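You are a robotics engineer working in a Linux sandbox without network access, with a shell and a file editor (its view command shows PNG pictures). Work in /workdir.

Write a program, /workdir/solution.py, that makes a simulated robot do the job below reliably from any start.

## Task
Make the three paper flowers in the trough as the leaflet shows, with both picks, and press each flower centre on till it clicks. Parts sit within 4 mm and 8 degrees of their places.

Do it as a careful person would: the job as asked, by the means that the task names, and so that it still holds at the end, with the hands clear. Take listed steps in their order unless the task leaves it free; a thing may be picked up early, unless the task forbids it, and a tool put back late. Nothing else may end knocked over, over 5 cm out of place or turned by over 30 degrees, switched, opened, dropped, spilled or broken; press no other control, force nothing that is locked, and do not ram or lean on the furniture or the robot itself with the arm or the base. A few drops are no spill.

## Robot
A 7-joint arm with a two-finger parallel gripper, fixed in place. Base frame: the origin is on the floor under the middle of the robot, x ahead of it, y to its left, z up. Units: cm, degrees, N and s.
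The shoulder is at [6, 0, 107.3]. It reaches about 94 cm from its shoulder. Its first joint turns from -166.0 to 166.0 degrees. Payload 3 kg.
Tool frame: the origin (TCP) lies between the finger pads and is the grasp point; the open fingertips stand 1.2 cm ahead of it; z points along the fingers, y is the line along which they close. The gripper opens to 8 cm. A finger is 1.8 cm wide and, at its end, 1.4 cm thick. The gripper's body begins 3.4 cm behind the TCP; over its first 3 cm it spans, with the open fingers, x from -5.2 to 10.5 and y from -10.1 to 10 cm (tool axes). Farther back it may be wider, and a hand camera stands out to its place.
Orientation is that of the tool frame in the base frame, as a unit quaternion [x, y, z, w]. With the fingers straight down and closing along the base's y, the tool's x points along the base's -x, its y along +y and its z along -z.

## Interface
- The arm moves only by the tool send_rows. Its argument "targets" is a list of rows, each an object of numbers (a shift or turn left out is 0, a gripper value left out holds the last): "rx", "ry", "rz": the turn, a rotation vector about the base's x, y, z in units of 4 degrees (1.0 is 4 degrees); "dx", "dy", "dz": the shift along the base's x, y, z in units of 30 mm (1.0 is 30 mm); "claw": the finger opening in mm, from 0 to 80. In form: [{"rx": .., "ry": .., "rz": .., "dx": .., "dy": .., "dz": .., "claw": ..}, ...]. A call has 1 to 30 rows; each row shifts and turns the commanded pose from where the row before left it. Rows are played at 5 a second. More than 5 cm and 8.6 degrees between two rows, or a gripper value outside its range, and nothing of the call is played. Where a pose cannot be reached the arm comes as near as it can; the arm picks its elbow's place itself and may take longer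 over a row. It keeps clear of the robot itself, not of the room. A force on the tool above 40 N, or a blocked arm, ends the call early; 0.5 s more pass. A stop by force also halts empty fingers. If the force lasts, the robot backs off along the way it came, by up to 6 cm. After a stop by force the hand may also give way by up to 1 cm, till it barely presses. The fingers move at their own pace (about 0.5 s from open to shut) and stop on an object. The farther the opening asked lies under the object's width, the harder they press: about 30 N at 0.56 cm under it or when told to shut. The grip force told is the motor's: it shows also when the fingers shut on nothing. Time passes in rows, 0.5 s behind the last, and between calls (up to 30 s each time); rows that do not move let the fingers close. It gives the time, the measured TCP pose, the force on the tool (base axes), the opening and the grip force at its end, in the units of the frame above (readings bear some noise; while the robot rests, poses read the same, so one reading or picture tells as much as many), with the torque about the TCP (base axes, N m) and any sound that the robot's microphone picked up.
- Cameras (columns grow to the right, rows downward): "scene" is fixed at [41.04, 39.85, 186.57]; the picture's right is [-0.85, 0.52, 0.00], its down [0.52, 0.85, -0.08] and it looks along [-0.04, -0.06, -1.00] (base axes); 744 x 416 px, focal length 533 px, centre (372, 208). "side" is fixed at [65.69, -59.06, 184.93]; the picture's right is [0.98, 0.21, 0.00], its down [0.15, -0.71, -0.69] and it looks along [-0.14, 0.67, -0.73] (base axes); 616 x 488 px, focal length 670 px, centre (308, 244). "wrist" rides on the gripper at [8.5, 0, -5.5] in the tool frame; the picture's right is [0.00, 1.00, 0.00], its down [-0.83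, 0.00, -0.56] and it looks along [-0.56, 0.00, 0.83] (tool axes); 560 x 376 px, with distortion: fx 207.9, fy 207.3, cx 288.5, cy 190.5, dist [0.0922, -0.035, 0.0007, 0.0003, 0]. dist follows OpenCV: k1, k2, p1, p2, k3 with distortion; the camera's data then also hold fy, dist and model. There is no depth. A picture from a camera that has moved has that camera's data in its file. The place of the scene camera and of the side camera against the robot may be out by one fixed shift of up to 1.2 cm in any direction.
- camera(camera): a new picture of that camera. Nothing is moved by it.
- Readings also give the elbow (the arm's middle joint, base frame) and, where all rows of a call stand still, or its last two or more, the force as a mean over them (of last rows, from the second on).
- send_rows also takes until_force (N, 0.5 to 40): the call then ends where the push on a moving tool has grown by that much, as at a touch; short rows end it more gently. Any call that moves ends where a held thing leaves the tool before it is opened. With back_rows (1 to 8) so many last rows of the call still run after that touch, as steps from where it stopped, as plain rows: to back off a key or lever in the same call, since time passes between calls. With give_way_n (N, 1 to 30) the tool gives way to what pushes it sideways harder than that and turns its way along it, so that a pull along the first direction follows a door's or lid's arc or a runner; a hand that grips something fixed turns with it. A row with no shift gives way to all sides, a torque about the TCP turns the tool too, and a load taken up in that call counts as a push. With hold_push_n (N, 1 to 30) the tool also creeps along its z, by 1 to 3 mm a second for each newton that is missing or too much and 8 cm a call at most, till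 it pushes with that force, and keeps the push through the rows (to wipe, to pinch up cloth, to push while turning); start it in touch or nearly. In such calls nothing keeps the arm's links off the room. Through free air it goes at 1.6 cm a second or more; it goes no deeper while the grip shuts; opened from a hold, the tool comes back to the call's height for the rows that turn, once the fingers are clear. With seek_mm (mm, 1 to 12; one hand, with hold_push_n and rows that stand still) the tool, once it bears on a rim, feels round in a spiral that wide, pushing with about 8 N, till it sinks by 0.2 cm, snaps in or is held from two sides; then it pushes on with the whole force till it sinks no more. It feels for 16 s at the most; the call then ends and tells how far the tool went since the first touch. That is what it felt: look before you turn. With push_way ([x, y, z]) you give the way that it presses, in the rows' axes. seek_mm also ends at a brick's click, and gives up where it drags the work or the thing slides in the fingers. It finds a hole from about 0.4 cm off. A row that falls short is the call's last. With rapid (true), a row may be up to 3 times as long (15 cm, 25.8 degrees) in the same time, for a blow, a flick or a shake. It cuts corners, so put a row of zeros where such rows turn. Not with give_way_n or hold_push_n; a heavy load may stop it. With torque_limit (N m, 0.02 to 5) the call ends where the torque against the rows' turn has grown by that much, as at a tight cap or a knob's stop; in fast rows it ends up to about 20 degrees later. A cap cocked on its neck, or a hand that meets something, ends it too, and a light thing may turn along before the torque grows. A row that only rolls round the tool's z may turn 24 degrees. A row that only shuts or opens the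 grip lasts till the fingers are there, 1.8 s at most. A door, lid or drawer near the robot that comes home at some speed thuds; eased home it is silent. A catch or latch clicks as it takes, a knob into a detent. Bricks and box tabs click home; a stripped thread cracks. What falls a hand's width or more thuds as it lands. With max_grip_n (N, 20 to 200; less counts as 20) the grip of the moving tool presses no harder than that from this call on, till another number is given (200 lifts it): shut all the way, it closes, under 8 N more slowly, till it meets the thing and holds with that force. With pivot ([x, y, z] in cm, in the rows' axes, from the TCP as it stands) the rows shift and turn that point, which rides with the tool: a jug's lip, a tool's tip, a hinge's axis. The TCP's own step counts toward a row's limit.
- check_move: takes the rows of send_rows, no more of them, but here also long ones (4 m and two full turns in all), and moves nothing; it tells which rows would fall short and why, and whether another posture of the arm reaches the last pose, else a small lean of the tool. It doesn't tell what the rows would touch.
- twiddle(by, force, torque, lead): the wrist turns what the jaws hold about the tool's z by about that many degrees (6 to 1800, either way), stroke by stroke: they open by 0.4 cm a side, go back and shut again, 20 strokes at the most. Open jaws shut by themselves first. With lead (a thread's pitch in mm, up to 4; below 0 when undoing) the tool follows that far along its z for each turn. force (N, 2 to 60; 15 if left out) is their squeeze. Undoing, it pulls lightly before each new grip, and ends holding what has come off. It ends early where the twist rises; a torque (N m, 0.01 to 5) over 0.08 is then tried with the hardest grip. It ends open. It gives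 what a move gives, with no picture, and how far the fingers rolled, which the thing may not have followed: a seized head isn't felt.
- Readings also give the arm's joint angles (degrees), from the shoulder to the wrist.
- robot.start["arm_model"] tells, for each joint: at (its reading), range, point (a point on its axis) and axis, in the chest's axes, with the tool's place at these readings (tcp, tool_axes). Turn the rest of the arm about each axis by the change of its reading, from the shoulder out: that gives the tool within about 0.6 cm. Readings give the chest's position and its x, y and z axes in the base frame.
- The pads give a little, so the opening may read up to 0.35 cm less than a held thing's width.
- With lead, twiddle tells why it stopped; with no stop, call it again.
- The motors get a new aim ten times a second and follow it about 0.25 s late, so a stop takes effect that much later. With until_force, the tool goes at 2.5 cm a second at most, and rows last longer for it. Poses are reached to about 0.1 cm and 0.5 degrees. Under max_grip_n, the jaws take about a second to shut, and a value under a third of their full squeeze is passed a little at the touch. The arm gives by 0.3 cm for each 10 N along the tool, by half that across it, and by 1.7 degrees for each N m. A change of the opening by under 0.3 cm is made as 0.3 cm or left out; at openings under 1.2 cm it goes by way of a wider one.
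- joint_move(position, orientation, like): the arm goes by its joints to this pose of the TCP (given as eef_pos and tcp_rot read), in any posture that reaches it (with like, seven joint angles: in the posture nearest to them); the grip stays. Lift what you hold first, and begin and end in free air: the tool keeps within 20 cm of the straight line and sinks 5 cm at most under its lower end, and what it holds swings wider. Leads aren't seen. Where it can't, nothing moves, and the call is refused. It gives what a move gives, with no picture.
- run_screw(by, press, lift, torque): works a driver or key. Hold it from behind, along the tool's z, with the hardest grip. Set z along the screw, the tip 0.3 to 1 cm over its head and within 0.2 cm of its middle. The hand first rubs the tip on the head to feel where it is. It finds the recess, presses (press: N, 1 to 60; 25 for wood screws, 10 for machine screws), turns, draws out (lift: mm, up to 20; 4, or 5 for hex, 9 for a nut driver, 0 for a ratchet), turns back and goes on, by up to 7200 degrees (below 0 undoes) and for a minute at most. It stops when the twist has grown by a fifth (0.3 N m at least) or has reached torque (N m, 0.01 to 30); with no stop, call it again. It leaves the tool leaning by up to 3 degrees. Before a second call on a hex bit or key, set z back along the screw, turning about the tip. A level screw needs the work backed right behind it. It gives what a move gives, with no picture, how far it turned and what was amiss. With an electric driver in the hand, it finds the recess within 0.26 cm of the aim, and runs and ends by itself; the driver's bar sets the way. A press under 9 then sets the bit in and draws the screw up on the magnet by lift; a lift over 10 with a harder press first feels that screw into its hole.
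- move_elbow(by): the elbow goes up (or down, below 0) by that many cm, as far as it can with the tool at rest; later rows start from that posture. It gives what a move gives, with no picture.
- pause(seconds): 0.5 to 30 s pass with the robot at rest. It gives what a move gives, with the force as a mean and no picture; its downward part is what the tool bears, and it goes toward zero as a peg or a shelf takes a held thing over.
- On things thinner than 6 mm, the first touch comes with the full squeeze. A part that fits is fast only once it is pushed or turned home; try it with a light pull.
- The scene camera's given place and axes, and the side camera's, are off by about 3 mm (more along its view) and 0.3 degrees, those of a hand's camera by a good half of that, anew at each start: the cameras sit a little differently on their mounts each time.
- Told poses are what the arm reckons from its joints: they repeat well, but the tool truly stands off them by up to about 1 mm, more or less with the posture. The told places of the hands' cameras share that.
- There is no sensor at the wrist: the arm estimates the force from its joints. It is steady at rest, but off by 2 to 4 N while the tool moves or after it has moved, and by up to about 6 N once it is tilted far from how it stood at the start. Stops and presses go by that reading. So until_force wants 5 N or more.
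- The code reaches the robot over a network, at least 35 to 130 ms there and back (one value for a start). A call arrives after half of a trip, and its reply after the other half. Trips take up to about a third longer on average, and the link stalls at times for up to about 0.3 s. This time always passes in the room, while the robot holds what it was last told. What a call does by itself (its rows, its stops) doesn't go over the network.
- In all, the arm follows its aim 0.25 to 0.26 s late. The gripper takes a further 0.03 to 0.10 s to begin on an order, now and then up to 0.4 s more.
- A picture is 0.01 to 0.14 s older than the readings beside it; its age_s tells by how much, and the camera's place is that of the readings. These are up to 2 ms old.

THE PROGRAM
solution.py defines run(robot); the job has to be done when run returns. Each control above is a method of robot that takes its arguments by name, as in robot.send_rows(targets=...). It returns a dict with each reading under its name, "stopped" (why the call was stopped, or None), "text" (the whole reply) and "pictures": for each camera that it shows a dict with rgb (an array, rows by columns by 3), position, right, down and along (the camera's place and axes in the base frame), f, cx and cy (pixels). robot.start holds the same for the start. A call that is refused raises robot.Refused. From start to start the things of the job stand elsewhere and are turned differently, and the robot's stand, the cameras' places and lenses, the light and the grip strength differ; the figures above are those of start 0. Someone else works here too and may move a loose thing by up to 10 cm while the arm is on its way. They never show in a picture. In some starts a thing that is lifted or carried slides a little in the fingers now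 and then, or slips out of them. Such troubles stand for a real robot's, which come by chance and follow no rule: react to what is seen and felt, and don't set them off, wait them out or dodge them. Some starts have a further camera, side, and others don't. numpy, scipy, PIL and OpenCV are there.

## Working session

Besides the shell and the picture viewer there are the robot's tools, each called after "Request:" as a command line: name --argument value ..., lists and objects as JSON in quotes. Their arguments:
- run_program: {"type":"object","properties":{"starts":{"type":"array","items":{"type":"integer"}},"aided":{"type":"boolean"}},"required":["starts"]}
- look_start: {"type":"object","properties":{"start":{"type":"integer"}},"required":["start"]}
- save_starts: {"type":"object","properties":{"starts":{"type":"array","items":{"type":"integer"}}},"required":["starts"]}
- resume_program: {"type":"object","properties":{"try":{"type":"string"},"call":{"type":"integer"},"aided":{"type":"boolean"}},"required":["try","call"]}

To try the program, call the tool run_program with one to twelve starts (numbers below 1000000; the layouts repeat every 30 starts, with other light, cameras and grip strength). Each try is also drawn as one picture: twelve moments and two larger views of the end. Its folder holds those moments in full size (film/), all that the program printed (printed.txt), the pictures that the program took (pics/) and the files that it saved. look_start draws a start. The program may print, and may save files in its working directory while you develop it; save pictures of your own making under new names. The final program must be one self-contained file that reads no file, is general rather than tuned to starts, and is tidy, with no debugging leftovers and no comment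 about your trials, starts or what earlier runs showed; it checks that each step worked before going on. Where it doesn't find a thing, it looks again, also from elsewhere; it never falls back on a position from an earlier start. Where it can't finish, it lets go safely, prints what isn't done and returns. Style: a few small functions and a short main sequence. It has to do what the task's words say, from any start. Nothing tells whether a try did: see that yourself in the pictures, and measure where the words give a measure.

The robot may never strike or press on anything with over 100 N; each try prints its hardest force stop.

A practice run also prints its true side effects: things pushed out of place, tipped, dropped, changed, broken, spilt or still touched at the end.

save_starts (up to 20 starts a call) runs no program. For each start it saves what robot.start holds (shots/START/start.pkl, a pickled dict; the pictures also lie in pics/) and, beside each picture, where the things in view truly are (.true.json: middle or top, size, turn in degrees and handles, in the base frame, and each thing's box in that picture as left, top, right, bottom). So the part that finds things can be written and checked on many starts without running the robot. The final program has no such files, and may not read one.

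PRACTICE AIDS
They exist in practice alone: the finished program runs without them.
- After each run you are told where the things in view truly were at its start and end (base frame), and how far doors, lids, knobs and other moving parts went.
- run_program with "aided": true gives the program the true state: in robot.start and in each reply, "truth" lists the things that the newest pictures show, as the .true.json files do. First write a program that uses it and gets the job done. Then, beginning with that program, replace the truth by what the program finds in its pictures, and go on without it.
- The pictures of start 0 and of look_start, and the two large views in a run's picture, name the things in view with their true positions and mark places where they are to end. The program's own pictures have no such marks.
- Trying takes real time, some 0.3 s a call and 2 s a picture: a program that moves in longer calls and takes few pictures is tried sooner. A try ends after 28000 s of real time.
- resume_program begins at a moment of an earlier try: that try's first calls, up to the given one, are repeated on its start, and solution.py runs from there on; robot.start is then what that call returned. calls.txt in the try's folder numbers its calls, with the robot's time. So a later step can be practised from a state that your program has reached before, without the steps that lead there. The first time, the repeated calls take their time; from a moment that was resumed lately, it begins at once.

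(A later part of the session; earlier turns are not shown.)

```bash
cd /workdir && sed -n 400,770p src/e_job.py
```

```text
                return True
        for thing, pose in riders.items():
            thing.put(pose)
        return False

    def push_leaflet(self, part):
        """Pushes the leaflet back a little, at its foot, if the hand can then get at the part."""
        arm, start = self.arm, self.leaflet.pose
        back, side = bearing(start[:3, 1]), carry(inv(start), part.pose[:3, 3])[0]
        hands = [hand_at(carry(start, (x * np.sign(side), 1.5, 1.8)), back + heading, lean)
                 for x in (16, 13, 10) for heading, lean in ((0, 12), (0, 22), (180, -35))]
        hand, move = self.easiest(hands, 0, ())[1], shift(*carry(turn(z=back), (4, 0, 0)))
        self.leaflet.put(move @ start)
        if hand is None or self.plan_grasp(part)[1] is None:
            self.leaflet.put(start)
            return False
        self.travel(raised(hand, 2), 0)
        arm.go(hand, step=1, until_force=12)
        arm.play(path(arm.aim, move @ hand, 0.3), until_force=15)
        arm.go(raised(hand, 2), step=1)
        self.find_leaflet()
        return True

    def drag(self, part):
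        """Draws a part that the jaws cannot get round to a better spot, with the shut fingertips pressed on it."""
        arm, start, core = self.arm, part.pose, carry(part.pose, part.pieces[0])
        top, around = (*core.mean(0)[:2], core[:, 2].max()), self.obstacles(core[0], [part])[:-1]
        flat = level(start) if part.kind in ('leaves', 'ring') else start
        hands = [hand_at(top, heading, lean) @ shift(-0.92 * np.sign(lean), y, -1.15)
                 for heading in range(0, 360, 10) for lean in (0, 12, 22, -25, -35, -43) for y in (0, 0.6, -0.6)]
        moves = [shift(*carry(turn(z=angle), (way, 0, 0))) for way in (4, 2.5) for angle in range(0, 360, 30)]
        sweeps = [[carry(shift(*t * move[:3, 3]) @ raised(start, 0.6), part.solid) for t in (0.5, 1)] for move in moves]
        options = []
        for k in np.argsort([-clearance(np.vstack(sweep), around) for sweep in sweeps])[:8]:
            part.put(raised(moves[k] @ flat, self.sunk(part, moves[k] @ flat)))
            hand = self.easiest(hands, 0, [part], 16, move=moves[k])[1]
            if hand is not None:
                options.append((self.plan_grasp(part)[0] + len(options), hand, moves[k]))
        part.put(start)
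        if not options:
            raise Trouble(f'no room to take the {part.name}')
        _, hand, move = min(options, key=lambda option: option[0])
        self.travel(raised(hand, 3), 0)
        arm.go(raised(hand, 1), step=1, until_force=12)
        arm.play(path(arm.aim, raised(hand, -1.2), 0.1), until_force=5)
        arm.play([raised(arm.aim, -0.15)])
        arm.play(path(arm.aim, move @ arm.aim, 0.3), until_force=12)
        arm.go(raised(arm.aim, 4), step=1)
        part.taken = True

    def take(self, part, grasp):
        """Grips the part and sees how it sits in the hand, while its height is still known; then lifts it."""
        arm = self.arm
        part.put(part.pose)
        self.grip(part, grasp)
        self.held, self.hold, self.origin = part, inv(arm.pose) @ part.pose, arm.aim
        self.hold[1, 3], part.taken, part.offset = inv(grasp)[1, 3], True, 0.0
        part.put(None)
        hold, share = best_fit(part, [shift(x) @ self.hold for x in (0, 0.3, -0.3)], [arm.look().from_tool()],
                               (0.1, 0.04, 0.005, 1, 0.3, 3), 0.6, frame=np.eye(4), reaches=CLOSE,
                               above=2.5 if part.base is self.trough else -9)
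        note('rest', part, share, hold, self.hold)
        if share > 0.6:
            # Seen edge-on in the hand, a flat part is measured less well than it was from above.
            doubt = np.clip((self.hold - hold)[0, 3], -0.2, 0.2) * (0.55 if part.kind in ('leaves', 'ring') else 0)
            self.hold = shift(doubt) @ hold
        self.first_hold = self.hold
        if arm.gap < part.width - 0.7:
            raise Trouble(f'the jaws missed the {part.name}')
        arm.go(raised(arm.aim, 3.7), step=0.8)

    def see_held(self, view):
        """Measures how the part sits in the hand, where it may slide down or swivel between the pads."""
        part = self.held
        pads = shift(*carry(self.first_hold, (0, 0, part.size[2]))) if part.kind == 'ring' else shift(z=0.6)
        swivels = {'centre': (0,), 'ring': (0, 10, -10, 20, -20, 33, -33)}.get(part.kind, (0, 10, -10, 20, -20))
        rolls = (0, 8, -8, 16, -16) if part.kind == 'pick' else (0,)
        holds = [pads @ turn(x, y) @ inv(pads) @ self.first_hold for y in swivels for x in rolls]
        holds += [self.first_hold @ turn(z=spin) for spin in (12, -12, 24, -24) if part.kind == 'leaves']
        holds = [raised(hold, z) for z in (0, 0.3, 0.6, -0.3) for hold in holds]
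        hold, share = best_fit(part, holds, [view.from_tool()], (0.005, 0.04, 0.2, 2, 3 if any(swivels) else 0.3, 3),
                               0.6, 0.15, frame=pads, reaches=CLOSE)
        note('held', part, view, share, hold, self.hold)
        if share < 0.4 or self.arm.gap < max(part.width - 0.7, 0.3):
            raise Trouble(f'the {part.name} is not in the hand')
        self.hold = hold
        if has_slipped(self.first_hold, hold):
            self.first_hold = hold

    def see_base(self, part, views):
        """Measures where the trough is, and how the stem that takes the part leans; tells whether both were seen."""
        poses = [view.tool @ self.hold if self.held else part.pose for view in views]
        views = [view.hiding(view.silhouette(part.pieces, pose)) for view, pose in zip(views, poses)]
        covers = [np.any([view.silhouette(p.pieces, p.pose) for p in self.done] + [view.hidden], 0) for view in views]
        bare = [view.hiding(cover) for view, cover in zip(views, covers)]
        pose, share = fit_resting(self.trough, raised(self.trough.pose, TABLE - self.trough.pose[2, 3]), bare,
                                  (0.3, 0.3, 0.1, 0.1, 0.1, 2), (8, 5, 3, 2) if self.trough.marks else (3, 2))
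        note('base', self.trough, views[-1], share, pose)
        if share < 0.4 or seen_share(bare[-1], self.trough, pose) < 0.3:
            return False
        self.trough.put(level(pose))
        return self.see_stem(part.base, views) if part.base.host else True

    def see_stem(self, stem, views):
        """Measures how a stem leans in its hole, by its bare end or by its top ring, whichever is clearer."""
        upright, worn = self.trough.pose @ stem.seat, [part for part in self.done if part.base is stem]
        bare = max([4] + [part.seat[2, 3] + part.size[2] for part in worn]) - 0.2
        fits = [fit(stem, upright, views, (0.02, 0.02, 0.01, 1.5, 1.5, 0.01), above=bare, reaches=CLOSE)]
        for ring in worn[1:][-1:]:
            guide = Thing(ring.name, ring.colours, [carry(ring.local, piece) for piece in ring.pieces], 1)
            fits.append(fit(guide, upright, views, (0.02, 0.02, 0.1, 1.5, 1.5, 4), reaches=CLOSE))
        pose, share = max(fits, key=lambda result: result[1])
        note('stem', stem, views[-1], share, pose)
        stem.put(upright @ turn(*turn_of(inv(upright) @ pose)[:2]), self.trough)
        return share > 0.25

    def mouth(self, part):
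        """The part's pose where it begins to go into the trough or onto its stem."""
        return placed_at(self.trough.pose @ part.seat, carry(part.base.pose @ part.seat, (0, 0, part.depth)))

    def line_up(self, part, release, gap):
        """Brings the held part to gap above its place, by looks from the side and from above; gives the way down."""
        arm = self.arm
        self.keep_low(release)
        spin = level(inv(level(part.base.pose @ part.seat)) @ release @ self.hold)
        spin = placed_at(spin, np.zeros(3))
        way = gap + self.mouth(part)[2, 3] - (release @ self.hold)[2, 3]
        for _ in range(3):
            above = raised(self.mouth(part) @ spin, gap) @ inv(self.hold)
            aside = raised(above, max(OVER_ALL - self.mouth(part)[2, 3] - gap, 0)) @ shift(y=6)
            aside = min(aside, aside @ shift(y=-12), key=lambda pose: norm(pose[:3, 3] - SHOULDER))
            self.travel(aside if tilt_of(aside) > 150 else vantage(self.trough.pose[:3, 3], 98))
            views = [arm.look()]
            self.see_held(views[0])
            if self.see_base(part, views):
                break
            self.find_trough()
        else:
            raise Trouble(f'the place of the {part.name} was not seen')
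        self.travel(raised(self.mouth(part) @ spin, gap) @ inv(self.hold))
        arm.settle(arm.aim)
        for _ in range(5):
            views[1:] = [arm.look()]
            self.see_held(views[1])
            if not self.see_base(part, views):
                self.find_trough()
                raise Trouble(f'the place of the {part.name} was lost from sight')
            now, goal = views[1].tool @ self.hold, raised(self.mouth(part) @ spin, gap)
            miss, twist = (goal - now)[:3, 3], turn_of(goal @ inv(now))
            note('miss', miss, twist)
            if norm(miss[:2]) < 0.04 and norm(twist) < 2:
                break
            arm.settle((goal @ inv(now) if norm(twist) > 2 else shift(*miss)) @ arm.aim)
        else:
            miss[:] = 0
        return shift(*miss) @ arm.aim, way

    def put_in(self, part, release):
        """Lowers the part into its place and lets go. After a miss it aims off along the camera's view."""
        arm = self.arm
        gap = 2.5 if part.kind == 'ring' else 1.0
        start, way = self.line_up(part, release, gap)
        if part.offset:
            start = shift(*carry(turn(z=heading_of(start)), (part.offset, 0, 0))) @ start
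            arm.settle(start)
        if part.kind == 'ring':
            self.thread(part, raised(start, -gap))
            arm.go(raised(start, -way), step=0.4)
        elif not arm.play(path(arm.aim, raised(start, -way), 0.4), until_force=6):
            if start[2, 3] - arm.pose[2, 3] < min(way - 0.4, gap + 0.7):
                arm.go(start, step=1)
                part.offset = next(part.offsets)
                raise Trouble(f'the {part.name} did not go in')
            arm.play([raised(arm.aim, 0.2)])
        part.put(part.base.pose @ part.seat, part.base)
        self.let_go(part)

    def thread(self, ring, touch):
        """Eases a ring over its stem's tip. If it meets the tip, it swivels toward it in the light grip."""
        hold = self.hold
        for depth in 0.2, 0.45:
            self.arm.go(raised(touch, -depth), step=0.4)
            self.see_held(self.arm.look())
            if has_slipped(hold, self.hold):
                ring.offset -= np.clip(turn_of(self.hold @ inv(hold))[1] / 100, -0.1, 0.1)
                raise Trouble(f'the {ring.name} did not go on')

    def set_down(self, part):
        """Puts the part on a free spot, to take it anew."""
        hand = self.plan_set_down(part, self.hold)[1]
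        if hand is None:
            raise Trouble(f'no room to place the {part.name}')
        self.keep_low(hand)
        self.travel(raised(hand, 2))
        self.arm.play(path(self.arm.aim, hand, 0.3), until_force=6)
        part.put(self.arm.pose @ self.hold)
        self.let_go(part)

    def let_go(self, part):
        """Opens the jaws and lifts the hand. A petal or a leaf may cling to a pad, so they open wide where they can."""
        arm, self.held = self.arm, None
        arm.jaws(part.width + 0.8)
        for gap in part.width + np.array((2.4, 1.6) if part.kind in ('leaves', 'ring') else ()):
            if self.easiest([arm.aim], gap, (part, part.base), 99, 0.25)[1] is not None:
                arm.jaws(gap)
                break
        arm.go(raised(arm.aim, 3), step=1)

    def press_home(self, part):
        """Presses a centre on with the shut fingertips. In a grip it would slide, and they would meet the petals."""
        arm, top = self.arm, carry(part.pose, (0, 0, part.size[2] + 1.5))
        hands = [hand_at(top, heading, lean) for heading in range(0, 360, 15) for lean in (0, 10)]
        hand = self.easiest(hands, 0, (part, part.base))[1]
        if hand is None:
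            raise Trouble(f'no room to press the {part.name}')
        self.travel(raised(hand, 2))
        arm.go(raised(hand, 2), 0)
        arm.settle(hand)
        while not arm.clicked and arm.reply['contact_force'][2] < 33 and hand[2, 3] - arm.pose[2, 3] < 1:
            arm.play([raised(arm.aim, -0.3)])
        arm.play(path(arm.aim, raised(hand, 2), 0.5))
        if not arm.clicked:
            raise Trouble(f'the {part.name} did not click')

    def measure(self, part):
        """Looks at a part that has been set, and notes how far it is turned; gives its height over its seat."""
        results, above = [], 2.5 if part.base is self.trough else -9
        for swing in 0, 40, -40:
            view = self.look_at(part.pose[:3, 3], 93, swing)
            self.see_base(part, [view])
            if part.kind == 'leaves':
                view = view.hiding(view.silhouette(part.base.pieces[1:], part.base.pose))
            seat, spins = part.base.pose @ part.seat, (0, 12, -12, 24, -24) if part.turns else (0,)
            poses = [seat @ shift(z=z) @ turn(z=spin) for spin in spins for z in np.arange(0, part.depth, 0.6)]
            pose, share = best_fit(part, poses, [view], (0.05, 0.05, 0.2, 2, 2, 6), 0.6, above=above)
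            note('check', part, view, share, pose)
            if share > (0.35 if swing else 0.45):
                height = (pose - seat)[2, 3]
                results.append((share + 0.15 * (height < 0.3), pose, seat, height))
                if height < 0.3:
                    break
        if not results:
            return np.inf
        _, pose, seat, height = max(results, key=lambda result: result[0])
        period = 360 / (part.turns or 1e9)
        part.angle = (bearing((inv(seat) @ pose)[:2, 0]) + period / 2) % period - period / 2
        part.put(pose if height > 0.3 else level(seat) @ turn(z=part.angle), part.base)
        return height

    def flower_angle(self, stem):
        """How far a flower is turned as a whole. Its large ring shows how it has turned since the last look."""
        leaves, large, small = [part for part in self.done if part.base is stem]
        before = large.angle
        self.measure(large)
        for part in leaves, small:
            part.angle += large.angle - before
        return (max(leaves.angle, large.angle, small.angle) + min(leaves.angle, large.angle, small.angle)) / 2

    def turn_back(self, part, angle):
        """Turns a part on its seat. Leaves are turned by their stem, which is loose in the trough."""
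        handle = part.base if part.kind == 'leaves' else part
        grips = [spin @ handle.grip @ hand_at((0, 0, 0), side) for spin in handle.spins() for side in (90, -90)]
        hand = self.easiest([level(handle.pose) @ grip for grip in grips], handle.width + 0.8, (part, part.base))[1]
        self.grip(handle, inv(level(handle.pose)) @ hand)
        axis = shift(*carry(handle.pose, (0, 0, handle.grip[2, 3])))
        self.arm.play([axis @ turn(z=a) @ inv(axis) @ self.arm.aim for a in np.linspace(0, angle, 8)])
        self.let_go(handle)

    def check(self, part):
        """Sees that the part sits in its place, and straightens it. Pressing a centre on may turn its flower."""
        for _ in range(4):
            height = 0 if part.kind == 'centre' else self.measure(part)
            if height == np.inf:
                part.put(None)
                raise Trouble(f'the {part.name} is not in its place')
            if height > 0.3:
                raise Trouble(f'the {part.name} is not down')
            angle = self.flower_angle(part.base) if part.kind == 'centre' else part.angle
            note('sits', part.name, round(height, 2), round(angle, 1))
            if abs(angle) < {'pick': 90, 'ring': 4}.get(part.kind, 2.5):
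                return
            self.turn_back(part, -angle)
        print(f'Not done well: the {part.name} may be turned')

    def recover(self, part):
        """Before a new attempt: keeps the part if it is seen in the hand, or clinging to a pad, and lifts the hand."""
        arm = self.arm
        try:
            if part.taken and part.local is None and not self.held:
                self.held = part
                arm.jaws(part.width + 0.1)
                self.see_held(arm.look())
                self.close_on(part)
            if self.held:
                self.see_held(arm.look())
        except Trouble:
            self.let_go(part)
        if arm.stuck and abs(arm.reply['joint angles'][2]) > 45:
            self.unwind()
        arm.stuck = False
        arm.go(raised(arm.aim, max(OVER_ALL + 4 - arm.aim[2, 3], 0)), step=1.5)

    def fetch(self, part, at_home):
        """Takes the part into the hand, or else makes room for that; tells whether it is held."""
        if not part.host:
            self.search(part, at_home)
        cost, grasp = self.plan_grasp(part)
        if cost > 10 + 25 * part.taken and self.draw_tray(part, cost - 4):
            return False
        if grasp is not None and part.misses < 2:
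            part.misses += part.taken
            self.take(part, grasp)
        elif grasp is not None or not self.push_leaflet(part):
            self.drag(part)
        part.misses = 0
        return self.held is not None

    def fix(self, part):
        """Puts the held part in its place, or else sets it down for a better grip; tells whether it is in place."""
        release = self.plan_release(part, self.hold, 0.25)[1]
        if release is None:
            self.set_down(part)
            return False
        self.put_in(part, release)
        if part.kind == 'centre' and not self.arm.clicked:
            self.press_home(part)
        return True

    def mount(self, part):
        """One step of the leaflet."""
        self.arm.clicked = False
        for attempt in range(13):
            try:
                if attempt:
                    self.recover(part)
                at_home = attempt % 3 < 2 and not part.taken
                if self.arm.clicked or (self.held or self.fetch(part, at_home)) and self.fix(part):
                    self.check(part)
                    break
            except Trouble as trouble:
                print(f'Trying again: {trouble}')
                note('TROUBLE', trouble)
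        else:
            raise Trouble(f'the {part.name} could not be set')
        self.done.append(part)
        if part.base is self.trough:
            marks = self.trough.marks
            marks.pop(np.argmin([norm(mark.mean(0)[:2] - part.seat[:2, 3]) for mark in marks]))

    def withdraw(self):
        """Takes a held part back to where it came from, and lifts the hand clear."""
        if self.held:
            self.travel(raised(self.origin, 4))
            self.arm.play(path(self.arm.aim, self.origin, 0.5), until_force=6)
            self.let_go(self.held)
        self.arm.go(raised(self.arm.aim, max(102 - self.arm.aim[2, 3], 0)))


def run(robot):
    job = Job(robot)
    try:
        job.survey()
        for part in job.parts:
            job.mount(part)
    except (Trouble, robot.Refused) as trouble:
        print(f'Not done ({trouble}):', ', '.join(part.name for part in job.parts if part not in job.done))
    try:
        job.withdraw()
    except (Trouble, robot.Refused) as trouble:
        print(f'The hand may not be clear: {trouble}')
```

```bash
cd /workdir && cat tmp/natdrops.py | head -40; python3 tmp/natdrops.py 2>&1 | cut -c1-200 | tail -40; cat build.sh; cat src/z_dev.py
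```

```text
import glob,re,sys
for d in sorted(glob.glob('runs/0[2-9]*')):
    try: L=open(d+'/log.txt').read().split('\n')
    except: continue
    if any(l.startswith('DROP') for l in L): continue
    part=None;last=None
    for i,l in enumerate(L):
        m=re.search(r' rest (.*?) \d',l)
        if m: part=m.group(1); n=0; p0=re.search(r'\[(.*?)\]',L[i-1]); p0=[float(x) for x in p0.group(1).split()] if p0 else None; seen=False
        if part and 'left the tool' in l and not seen:
            p=[float(x) for x in re.search(r'\[(.*?)\]',l).group(1).split()]; seen=True
            print(d[5:],part,'dz %.1f dxy %.1f'%(p[2]-p0[2],((p[0]-p0[0])**2+(p[1]-p0[1])**2)**.5))
        if part and l.startswith('TROUBLE') and 'not in the hand' in l and not seen: print(d[5:],part,'silent'); seen=True
027_start7 blue ring dz 0.4 dxy 8.9
027_start7 orange ring silent
027_start7 orange ring silent
027_start7 orange ring silent
027_start7 orange ring silent
027_start7 orange ring silent
027_start7 orange ring silent
027_start8 pink ring dz 0.0 dxy 8.6
034_start0 orange ring dz 0.0 dxy 8.5
034_start0 purple ring dz 0.8 dxy 0.0
034_start16 pink ring dz 0.0 dxy 8.5
034_start16 orange ring dz 0.0 dxy 8.6
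034_start21 blue ring dz 0.5 dxy 9.1
034_start21 white ring dz -0.1 dxy 8.6
034_start3 green leaves dz 11.9 dxy 0.0
036_start74 green leaves dz 0.0 dxy 19.5
036_start80 green leaves dz -0.0 dxy 19.5
038_start62 green leaves dz 14.3 dxy 9.2
038_start66 cream centre dz 14.9 dxy 8.5
038_start68 pink ring dz 0.0 dxy 8.5
038_start68 yellow ring dz 0.0 dxy 17.0
038_start84 blue ring silent
039_start108 green leaves dz -0.1 dxy 19.4
039_start66 green leaves dz 3.6 dxy 0.0
039_start87 yellow ring dz 0.0 dxy 17.1
043_start121 green leaves dz 3.7 dxy 9.9
043_start122 yellow ring dz -0.0 dxy 17.1
043_start123 yellow ring silent
043_start126 white ring silent
043_start127 white ring silent
043_start128 purple ring silent
049_start133 yellow centre dz 3.6 dxy 14.8
049_start133 yellow centre dz 3.7 dxy 15.6
049_start142 green leaves dz 3.7 dxy 0.1
051_start132 teal pick dz 3.6 dxy 9.8
051_start141 yellow centre dz 3.7 dxy 0.0
051_start141 yellow centre dz 3.7 dxy 14.5
051_start141 yellow centre dz 3.7 dxy 10.6
054_start154 green leaves dz 3.5 dxy 0.0
056_start160 cream centre dz 3.7 dxy 0.0
#!/bin/bash
cd /workdir
cat src/a_geometry.py src/b_things.py src/c_vision.py src/d_arm.py src/e_job.py > core.py
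if [ "$1" = final ]; then grep -v '^ *note(' core.py > solution.py; else cat core.py src/z_dev.py > solution.py; fi
printf '\n\ndef note(*a): pass\n' >> core.py
python3 -m py_compile solution.py && wc -l solution.py


# ---- development only
import time, pickle
np.set_printoptions(suppress=True, linewidth=200, precision=2)
CAP = 400
LOG = open('log.txt', 'w'); STATE = dict(n=0, calls=0, pics=0, job=None, truth=[])
def say(*a): print(*a, file=LOG, flush=True)
def brief(p): return 'None' if p is None else f'{p[:3, 3]} yaw {bearing(p[:3, 0]):.1f} tilt {tilt_of(p):.1f}'
def picture(name, view, items, crop=True):
    im = cv2.resize(np.uint8((view.rgb * 200).clip(0, 255))[..., ::-1], None, fx=2, fy=2, interpolation=cv2.INTER_CUBIC).copy()
    for thing, pose in items:
        if pose is None: continue
        for pcs in [thing.pieces] + ([thing.marks] if thing.marks else []):
            for u in view.project(outline(view, pcs, pose, -9)[0]) * 2 + .5: cv2.circle(im, (int(round(u[0])), int(round(u[1]))), 0, (0, 0, 255), -1)
    cv2.imwrite(f"d{STATE['pics']:03d}_{name}.jpg", im, [cv2.IMWRITE_JPEG_QUALITY, 88])
def truth_of(thing, pose):
    key = {'ring': 'petal', 'leaves': 'leaf', 'racks': 'zz'}.get(thing.name.split()[-1], thing.name.split()[-1])
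    if pose is None: return ''
    mid = carry(pose, thing.middle)
    c = [t for t in STATE['truth'] if key in t['name']]
    if not c: return ''
    t = min(c, key=lambda t: norm(np.array(t['centre']) - mid))
    if norm(np.array(t['centre']) - mid) > 3: return ''
    k = 360 / thing.turns if thing.turns else 1e-6
    return f"| err {mid - t['centre']} yaw {(bearing(pose[:3, 0]) - t['yaw'] + k / 2) % k - k / 2:.1f} true tilt {t['tilt']}"
def note(what, *a):
    if what == 'rows':
        arm, n, gap, opt = a; r = arm.reply
        extra = [l[:110] for l in r['text'].split('\n') if not l.startswith(('clock', 'eef', 'tcp', 'contact', 'torque', 'finger_gap', 'gripper_f', 'joint', 'elbow', 'chest', 'mean'))]
        say(f"    #{STATE['calls']} t{r['clock']:.0f} n{n} {arm.pose[:3, 3]} h{heading_of(arm.pose):.0f} j{r['joint angles'][2]:.0f} e{(arm.pose - arm.aim)[:3, 3]} F{r['contact_force']} gap {r['finger_gap']} {r['gripper_force']}", *extra, *[r['joint angles']] * any('reach' in e for e in extra))
    elif what == 'look': pass
    elif what == 'tray':
        if a[0] < .7: say('tray', f'{a[0]:.2f}', brief(a[1]))
    elif what == 'plan': say(f"#{STATE['calls']} PLAN", a[0].name, f'{a[1][0]:.2f}', None if a[1][1] is None else f'heading {heading_of(a[1][1]):.0f} lean {180 - tilt_of(a[1][1]):.0f}')
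    elif what == 'table':
        j, v = a; T = [j.trough, j.rack_tray, j.peg_tray]
        picture('table', v, [(t, t.pose) for t in T]); say('table', *[brief(t.pose) for t in T], j.arm.mount_error)
    elif what in ('trough', 'racks', 'leaflet'):
        j, v, s, p = a; t = getattr(j, what); say(f" p{STATE['pics']}", what, f'{s:.2f}', brief(p), truth_of(t, p))
        if what != 'racks' or s < .6: picture(what, v, [(t, p)])
    elif what in ('found', 'close', 'base', 'stem', 'check'):
        t, v, s, p = a; say(f" p{STATE['pics']}", what, t.name, f'{s:.2f}', brief(p), truth_of(t, p))
        j = STATE['job']
        if what in ('base', 'stem'): picture('place', v.hiding(v.hidden & False), [(t, p)] + ([(j.trough, j.trough.pose)] if what == 'stem' else []) + [(j.held, v.tool @ j.hold)] * (j.held is not None))
        elif what != 'found' or t.kind == 'centre': picture(what + '_' + t.name.replace(' ', '_'), v, [(t, p)])
    elif what == 'rest': say(f" p{STATE['pics']}", 'rest', a[0].name, f'{a[1]:.2f}', a[2][:3, 3], 'change', (a[2] - a[3])[:3, 3], truth_of(a[0], STATE['job'].arm.pose @ a[2]))
    elif what == 'held':
        t, v, s, h, old = a; say(f" p{STATE['pics']}", 'held', t.name, f'{s:.2f}', h[:3, 3], 'change', (h - old)[:3, 3], turn_of(h @ inv(old)), truth_of(t, v.tool @ h))
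        picture('held', v, [(t, v.tool @ h)])
    else: say(what, *a)
class Spy:
    def __init__(s, robot): s.r, s.start, s.Refused = robot, robot.start, robot.Refused
    def __getattr__(s, name):
        def call(**k):
            if STATE['pics'] > CAP and name == 'camera': raise s.Refused('too many pictures')
            r = getattr(s.r, name)(**k); STATE['calls'] += 1; STATE['pics'] += name == 'camera'
            if r.get('truth'): STATE['truth'] = r['truth']
            return r
        return call
real_run, real_init = run, Job.__init__
def init(s, robot): real_init(s, robot); STATE['job'] = s
Job.__init__ = init
def run(robot):
    t = time.process_time()
    real_run(Spy(robot))
    print('calls', STATE['calls'], 'pics', STATE['pics'], 'cpu', round(time.process_time() - t), 'done', len(STATE['job'].done))
```

```bash
cd /workdir && sed -n 1236,1645p runs/057_start14/log.txt | grep -v '^    #' | cut -c1-170 | grep -v PLAN | head -90
```

```text
DROP yellow centre [75.1  19.75 81.09] # 991 p 233
 p234 held yellow centre 0.67 [-0.02  0.    2.  ] change [0.   0.   0.13] [-0.02  0.   -0.01] 
TROUBLE the yellow centre is not in the hand
 p235 held yellow centre 0.64 [-0.02 -0.01  1.99] change [ 0.   -0.01  0.12] [ 0.17  0.   -0.01] 
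 p236 racks 0.87 [73.61 22.15 74.98] yaw 141.6 tilt 0.0 
 p238 found yellow centre 0.84 [73.51 19.11 76.25] yaw -34.1 tilt 90.0 | err [ 0.06 -0.05 -0.05] yaw 0.0 true tilt 89
 p238 found brown centre 0.17 [89.74 -2.62 75.86] yaw 134.8 tilt 90.0 
 p238 found cream centre 0.81 [71.38 19.57 75.51] yaw -3.1 tilt 0.1 | err [-1.62  1.07  0.01] yaw -0.0 true tilt 89
 p240 close yellow centre 0.89 [73.54 19.1  76.28] yaw -36.3 tilt 90.2 | err [ 0.07 -0.05 -0.03] yaw 0.0 true tilt 89
draw 180 1.4
draw 140 1.4
draw -140 1.4
draw 90 1.4
draw -90 1.4
 p241 racks 0.88 [73.59 22.17 74.98] yaw 141.6 tilt 0.0 
 p243 found yellow centre 0.67 [73.24 17.82 76.27] yaw 129.5 tilt 90.0 | err [ 0.15  0.03 -0.03] yaw 0.0 true tilt 89
 p243 found brown centre 0.05 [67.32 -1.59 75.22] yaw 1.5 tilt 0.0 
 p243 found cream centre 0.85 [71.38 19.55 75.57] yaw 0.6 tilt 0.0 | err [-2.32  1.25  0.07] yaw 0.0 true tilt 89
 p245 close yellow centre 1.00 [74.26 18.73 76.35] yaw -48.9 tilt 89.8 | err [-0.04 -0.09  0.05] yaw 0.0 true tilt 89
draw 180 1.4
draw 140 1.4
draw -140 1.4
draw 90 1.4
draw -90 1.4
 p246 racks 0.90 [73.61 22.15 74.98] yaw 141.6 tilt 0.0 
 p248 found yellow centre 0.74 [73.16 16.62 75.91] yaw -0.9 tilt 0.1 | err [ 0.06 -0.08  0.41] yaw 0.0 true tilt 180
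 p248 found brown centre 0.05 [68.14 -2.1  76.01] yaw -136.9 tilt 90.0 
 p248 found cream centre 0.90 [71.39 19.55 75.53] yaw 0.0 tilt 0.1 
 p250 close yellow centre 0.97 [73.15 16.66 75.91] yaw -2.7 tilt 0.4 | err [ 0.04 -0.05  0.41] yaw 0.0 true tilt 180
 p251 close yellow centre 1.00 [73.11 16.66 75.91] yaw -2.8 tilt 0.1 | err [ 0.01 -0.04  0.41] yaw -0.0 true tilt 180
 p252 close yellow centre 1.00 [73.16 16.7  75.86] yaw -3.7 tilt 0.1 | err [0.06 0.   0.36] yaw 0.0 true tilt 180
 p253 rest yellow centre 0.71 [ 0.03 -0.01  1.84] change [ 0.08 -0.01 -0.  ] | err [ 0.01 -0.08  0.36] yaw 0.0 true tilt 180
 p254 held yellow centre 0.90 [0.03 0.01 1.89] change [-0.    0.02  0.05] [-0.53 -0.    0.09] | err [-0.   -0.07  0.33] yaw 0.0 true tilt 180
 p254 base trough 0.95 [51.98 45.13 75.01] yaw 143.9 tilt 0.1 | err [0.08 0.03 0.03] yaw -0.1 true tilt 0
 p254 stem light green stem 0.93 [57.68 40.23 77.02] yaw 144.7 tilt 0.5 | err [ 0.05  0.01 -0.08] yaw 0.0 true tilt 0
 p255 held yellow centre 0.50 [0.03 0.01 1.91] change [0.   0.   0.02] [ 0.08  0.   -0.  ] | err [ 0.   -0.05  0.31] yaw 0.0 true tilt 179
 p255 base trough 0.93 [51.99 45.05 75.04] yaw 143.9 tilt 0.1 | err [ 0.1  -0.05  0.05] yaw -0.1 true tilt 0
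 p255 stem light green stem 0.95 [57.7  40.15 77.14] yaw 143.9 tilt 0.4 | err [ 0.07 -0.04  0.04] yaw -0.0 true tilt 0
miss [0.03 0.01 0.03] [-0.18  0.35 -0.16]
TROUBLE the yellow centre did not go in
 p256 held yellow centre 0.53 [0.03 0.   1.91] change [-0. -0.  0.] [ 0.07 -0.   -0.02] | err [ 0.01 -0.03  0.27] yaw 0.0 true tilt 180
 p257 held yellow centre 0.92 [ 0.03 -0.02  1.87] change [-0.   -0.02 -0.04] [ 0.37 -0.   -0.06] | err [ 0.08 -0.    0.37] yaw 0.0 true tilt 180
 p257 base trough 0.96 [51.99 45.15 75.01] yaw 143.9 tilt 0.0 | err [0.09 0.05 0.02] yaw -0.1 true tilt 0
 p257 stem light green stem 0.91 [57.7  40.24 77.02] yaw 143.9 tilt 0.8 | err [ 0.05 -0.01 -0.08] yaw 0.0 true tilt 0
 p258 held yellow centre 0.71 [ 0.03 -0.02  1.88] change [-0.   -0.    0.01] [ 0.11 -0.    0.15] | err [ 0.1  -0.03  0.3 ] yaw 0.0 true tilt 180
 p258 base trough 0.90 [52.01 45.05 75.04] yaw 143.9 tilt 0.1 | err [ 0.11 -0.05  0.06] yaw -0.1 true tilt 0
 p258 stem light green stem 0.92 [57.71 40.14 76.96] yaw 143.7 tilt 0.5 | err [ 0.07 -0.05 -0.14] yaw -0.0 true tilt 0
miss [ 0.04 -0.02  0.04] [-0.2   0.09  0.26]
 p259 held yellow centre 0.50 [0.03 0.01 1.91] change [0.   0.03 0.03] [-0.59  0.   -0.03] | err [ 0.03 -0.11  0.31] yaw 0.0 true tilt 180
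 p259 base trough 0.89 [51.99 45.04 75.04] yaw 143.8 tilt 0.1 | err [ 0.09 -0.06  0.06] yaw -0.2 true tilt 0
 p259 stem light green stem 0.90 [57.69 40.13 76.98] yaw 143.6 tilt 0.4 | err [ 0.06 -0.06 -0.12] yaw -0.0 true tilt 0
miss [0.   0.05 0.03] [-0.11 -0.51  0.16]
 p260 held yellow centre 0.58 [0.03 0.01 1.92] change [-0.    0.    0.01] [-0.2  -0.   -0.09] | err [-0.01 -0.1   0.28] yaw 0.0 true tilt 180
 p260 base trough 0.91 [52.01 45.06 75.04] yaw 143.9 tilt 0.1 | err [ 0.11 -0.04  0.06] yaw -0.1 true tilt 0
 p260 stem light green stem 0.91 [57.71 40.15 76.96] yaw 143.6 tilt 0.5 | err [ 0.07 -0.04 -0.14] yaw 0.0 true tilt 0
miss [ 0.05 -0.03 -0.03] [-0.09 -0.69  0.13]
 p261 held yellow centre 0.61 [0.03 0.02 1.92] change [-0.  0. -0.] [-0.12 -0.    0.08] | err [ 0.03 -0.03  0.25] yaw 0.0 true tilt 180
 p261 base trough 0.92 [52.01 45.06 75.04] yaw 143.9 tilt 0.1 | err [ 0.11 -0.04  0.06] yaw -0.1 true tilt 0
 p261 stem light green stem 0.92 [57.71 40.16 76.97] yaw 143.5 tilt 0.5 | err [ 0.07 -0.04 -0.13] yaw -0.0 true tilt 0
miss [ 0.02 -0.   -0.01] [-0.08 -0.81  0.22]
TROUBLE the yellow centre did not go in
 p262 held yellow centre 0.55 [0.03 0.02 1.91] change [ 0. -0. -0.] [ 0.07  0.   -0.1 ] | err [ 0.03 -0.02  0.34] yaw 0.0 true tilt 180
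 p263 held yellow centre 0.95 [ 0.03 -0.    1.87] change [-0.   -0.02 -0.04] [0.38 0.   0.06] | err [-0.02 -0.14  0.31] yaw -0.0 true tilt 179
 p263 base trough 0.95 [51.97 45.11 75.01] yaw 143.9 tilt 0.0 | err [0.07 0.01 0.02] yaw -0.1 true tilt 0
 p263 stem light green stem 0.91 [57.67 40.2  77.02] yaw 144.4 tilt 0.5 | err [ 0.04 -0.02 -0.08] yaw -0.0 true tilt 0
 p264 held yellow centre 0.90 [ 0.03 -0.    1.87] change [ 0. -0. -0.] [0.06 0.01 0.1 ] | err [ 0.03 -0.05  0.26] yaw 0.0 true tilt 179
 p264 base trough 0.93 [52.   45.03 75.03] yaw 143.9 tilt 0.1 | err [ 0.1  -0.07  0.05] yaw -0.1 true tilt 0
 p264 stem light green stem 0.95 [57.7  40.13 77.13] yaw 143.9 tilt 0.5 | err [ 0.06 -0.07  0.03] yaw -0.0 true tilt 0
miss [-0.01 -0.03  0.07] [-0.48  0.09  0.32]
TROUBLE the yellow centre did not go in
 p265 held yellow centre 0.52 [ 0.03 -0.02  1.91] change [-0.   -0.01  0.04] [ 0.29 -0.   -0.12] | err [ 0.04 -0.09  0.34] yaw 0.0 true tilt 180
 p266 held yellow centre 0.87 [ 0.03 -0.03  1.87] change [-0.   -0.02 -0.04] [ 0.28 -0.   -0.  ] | err [ 0.1  -0.03  0.33] yaw -0.0 true tilt 180
 p266 base trough 0.95 [51.99 45.13 75.01] yaw 143.9 tilt 0.0 | err [0.09 0.03 0.02] yaw -0.1 true tilt 0
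 p266 stem light green stem 0.87 [57.69 40.22 77.01] yaw 143.9 tilt 0.4 | err [ 0.06  0.   -0.09] yaw 0.0 true tilt 0
 p267 held yellow centre 0.81 [ 0.03 -0.    1.87] change [ 0.    0.03 -0.  ] [-0.56  0.01  0.11] | err [-0.01 -0.03  0.34] yaw -0.0 true tilt 180
 p267 base trough 0.93 [51.99 45.04 75.05] yaw 143.9 tilt 0.1 | err [ 0.1  -0.06  0.07] yaw -0.1 true tilt 0
 p267 stem light green stem 0.92 [57.7  40.13 76.99] yaw 143.8 tilt 0.5 | err [ 0.07 -0.04 -0.11] yaw 0.0 true tilt 0
miss [0.07 0.02 0.01] [ 0.08 -0.68 -0.16]
 p268 held yellow centre 0.81 [ 0.03 -0.01  1.87] change [ 0.   -0.01  0.  ] [0.13 0.   0.01] | err [ 0.04 -0.12  0.34] yaw -0.0 true tilt 180
 p268 base trough 0.95 [51.98 45.04 75.05] yaw 143.9 tilt 0.1 | err [ 0.09 -0.06  0.07] yaw -0.1 true tilt 0
 p268 stem light green stem 0.91 [57.69 40.14 76.99] yaw 143.7 tilt 0.5 | err [ 0.07 -0.03 -0.11] yaw 0.0 true tilt 0
miss [0.02 0.02 0.01] [ 0.06 -0.55 -0.12]
TROUBLE the yellow centre did not go in
 p269 held yellow centre 0.74 [ 0.03 -0.01  1.88] change [-0.   -0.    0.01] [ 0.11 -0.   -0.09] | err [ 0.09 -0.11  0.38] yaw -0.0 true tilt 180
 p270 held yellow centre 0.77 [ 0.03 -0.    1.9 ] change [-0.    0.01  0.02] [-0.33 -0.01  0.05] | err [ 0.08 -0.04  0.29] yaw -0.0 true tilt 180
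 p270 base trough 0.93 [52.   45.13 75.02] yaw 143.9 tilt 0.0 | err [0.11 0.02 0.03] yaw -0.1 true tilt 0
 p270 stem light green stem 0.92 [57.71 40.22 77.02] yaw 144.1 tilt 0.5 | err [ 0.08 -0.01 -0.08] yaw -0.0 true tilt 0
 p271 held yellow centre 0.94 [ 0.03 -0.01  1.87] change [ 0.   -0.   -0.03] [0.17 0.01 0.05] | err [-0.02 -0.05  0.34] yaw -0.0 true tilt 180
 p271 base trough 0.95 [52.   45.06 75.04] yaw 143.9 tilt 0.1 | err [ 0.1  -0.04  0.06] yaw -0.1 true tilt 0
 p271 stem light green stem 0.95 [57.7  40.15 77.14] yaw 143.9 tilt 0.4 | err [ 0.07 -0.06  0.04] yaw -0.0 true tilt 0
```

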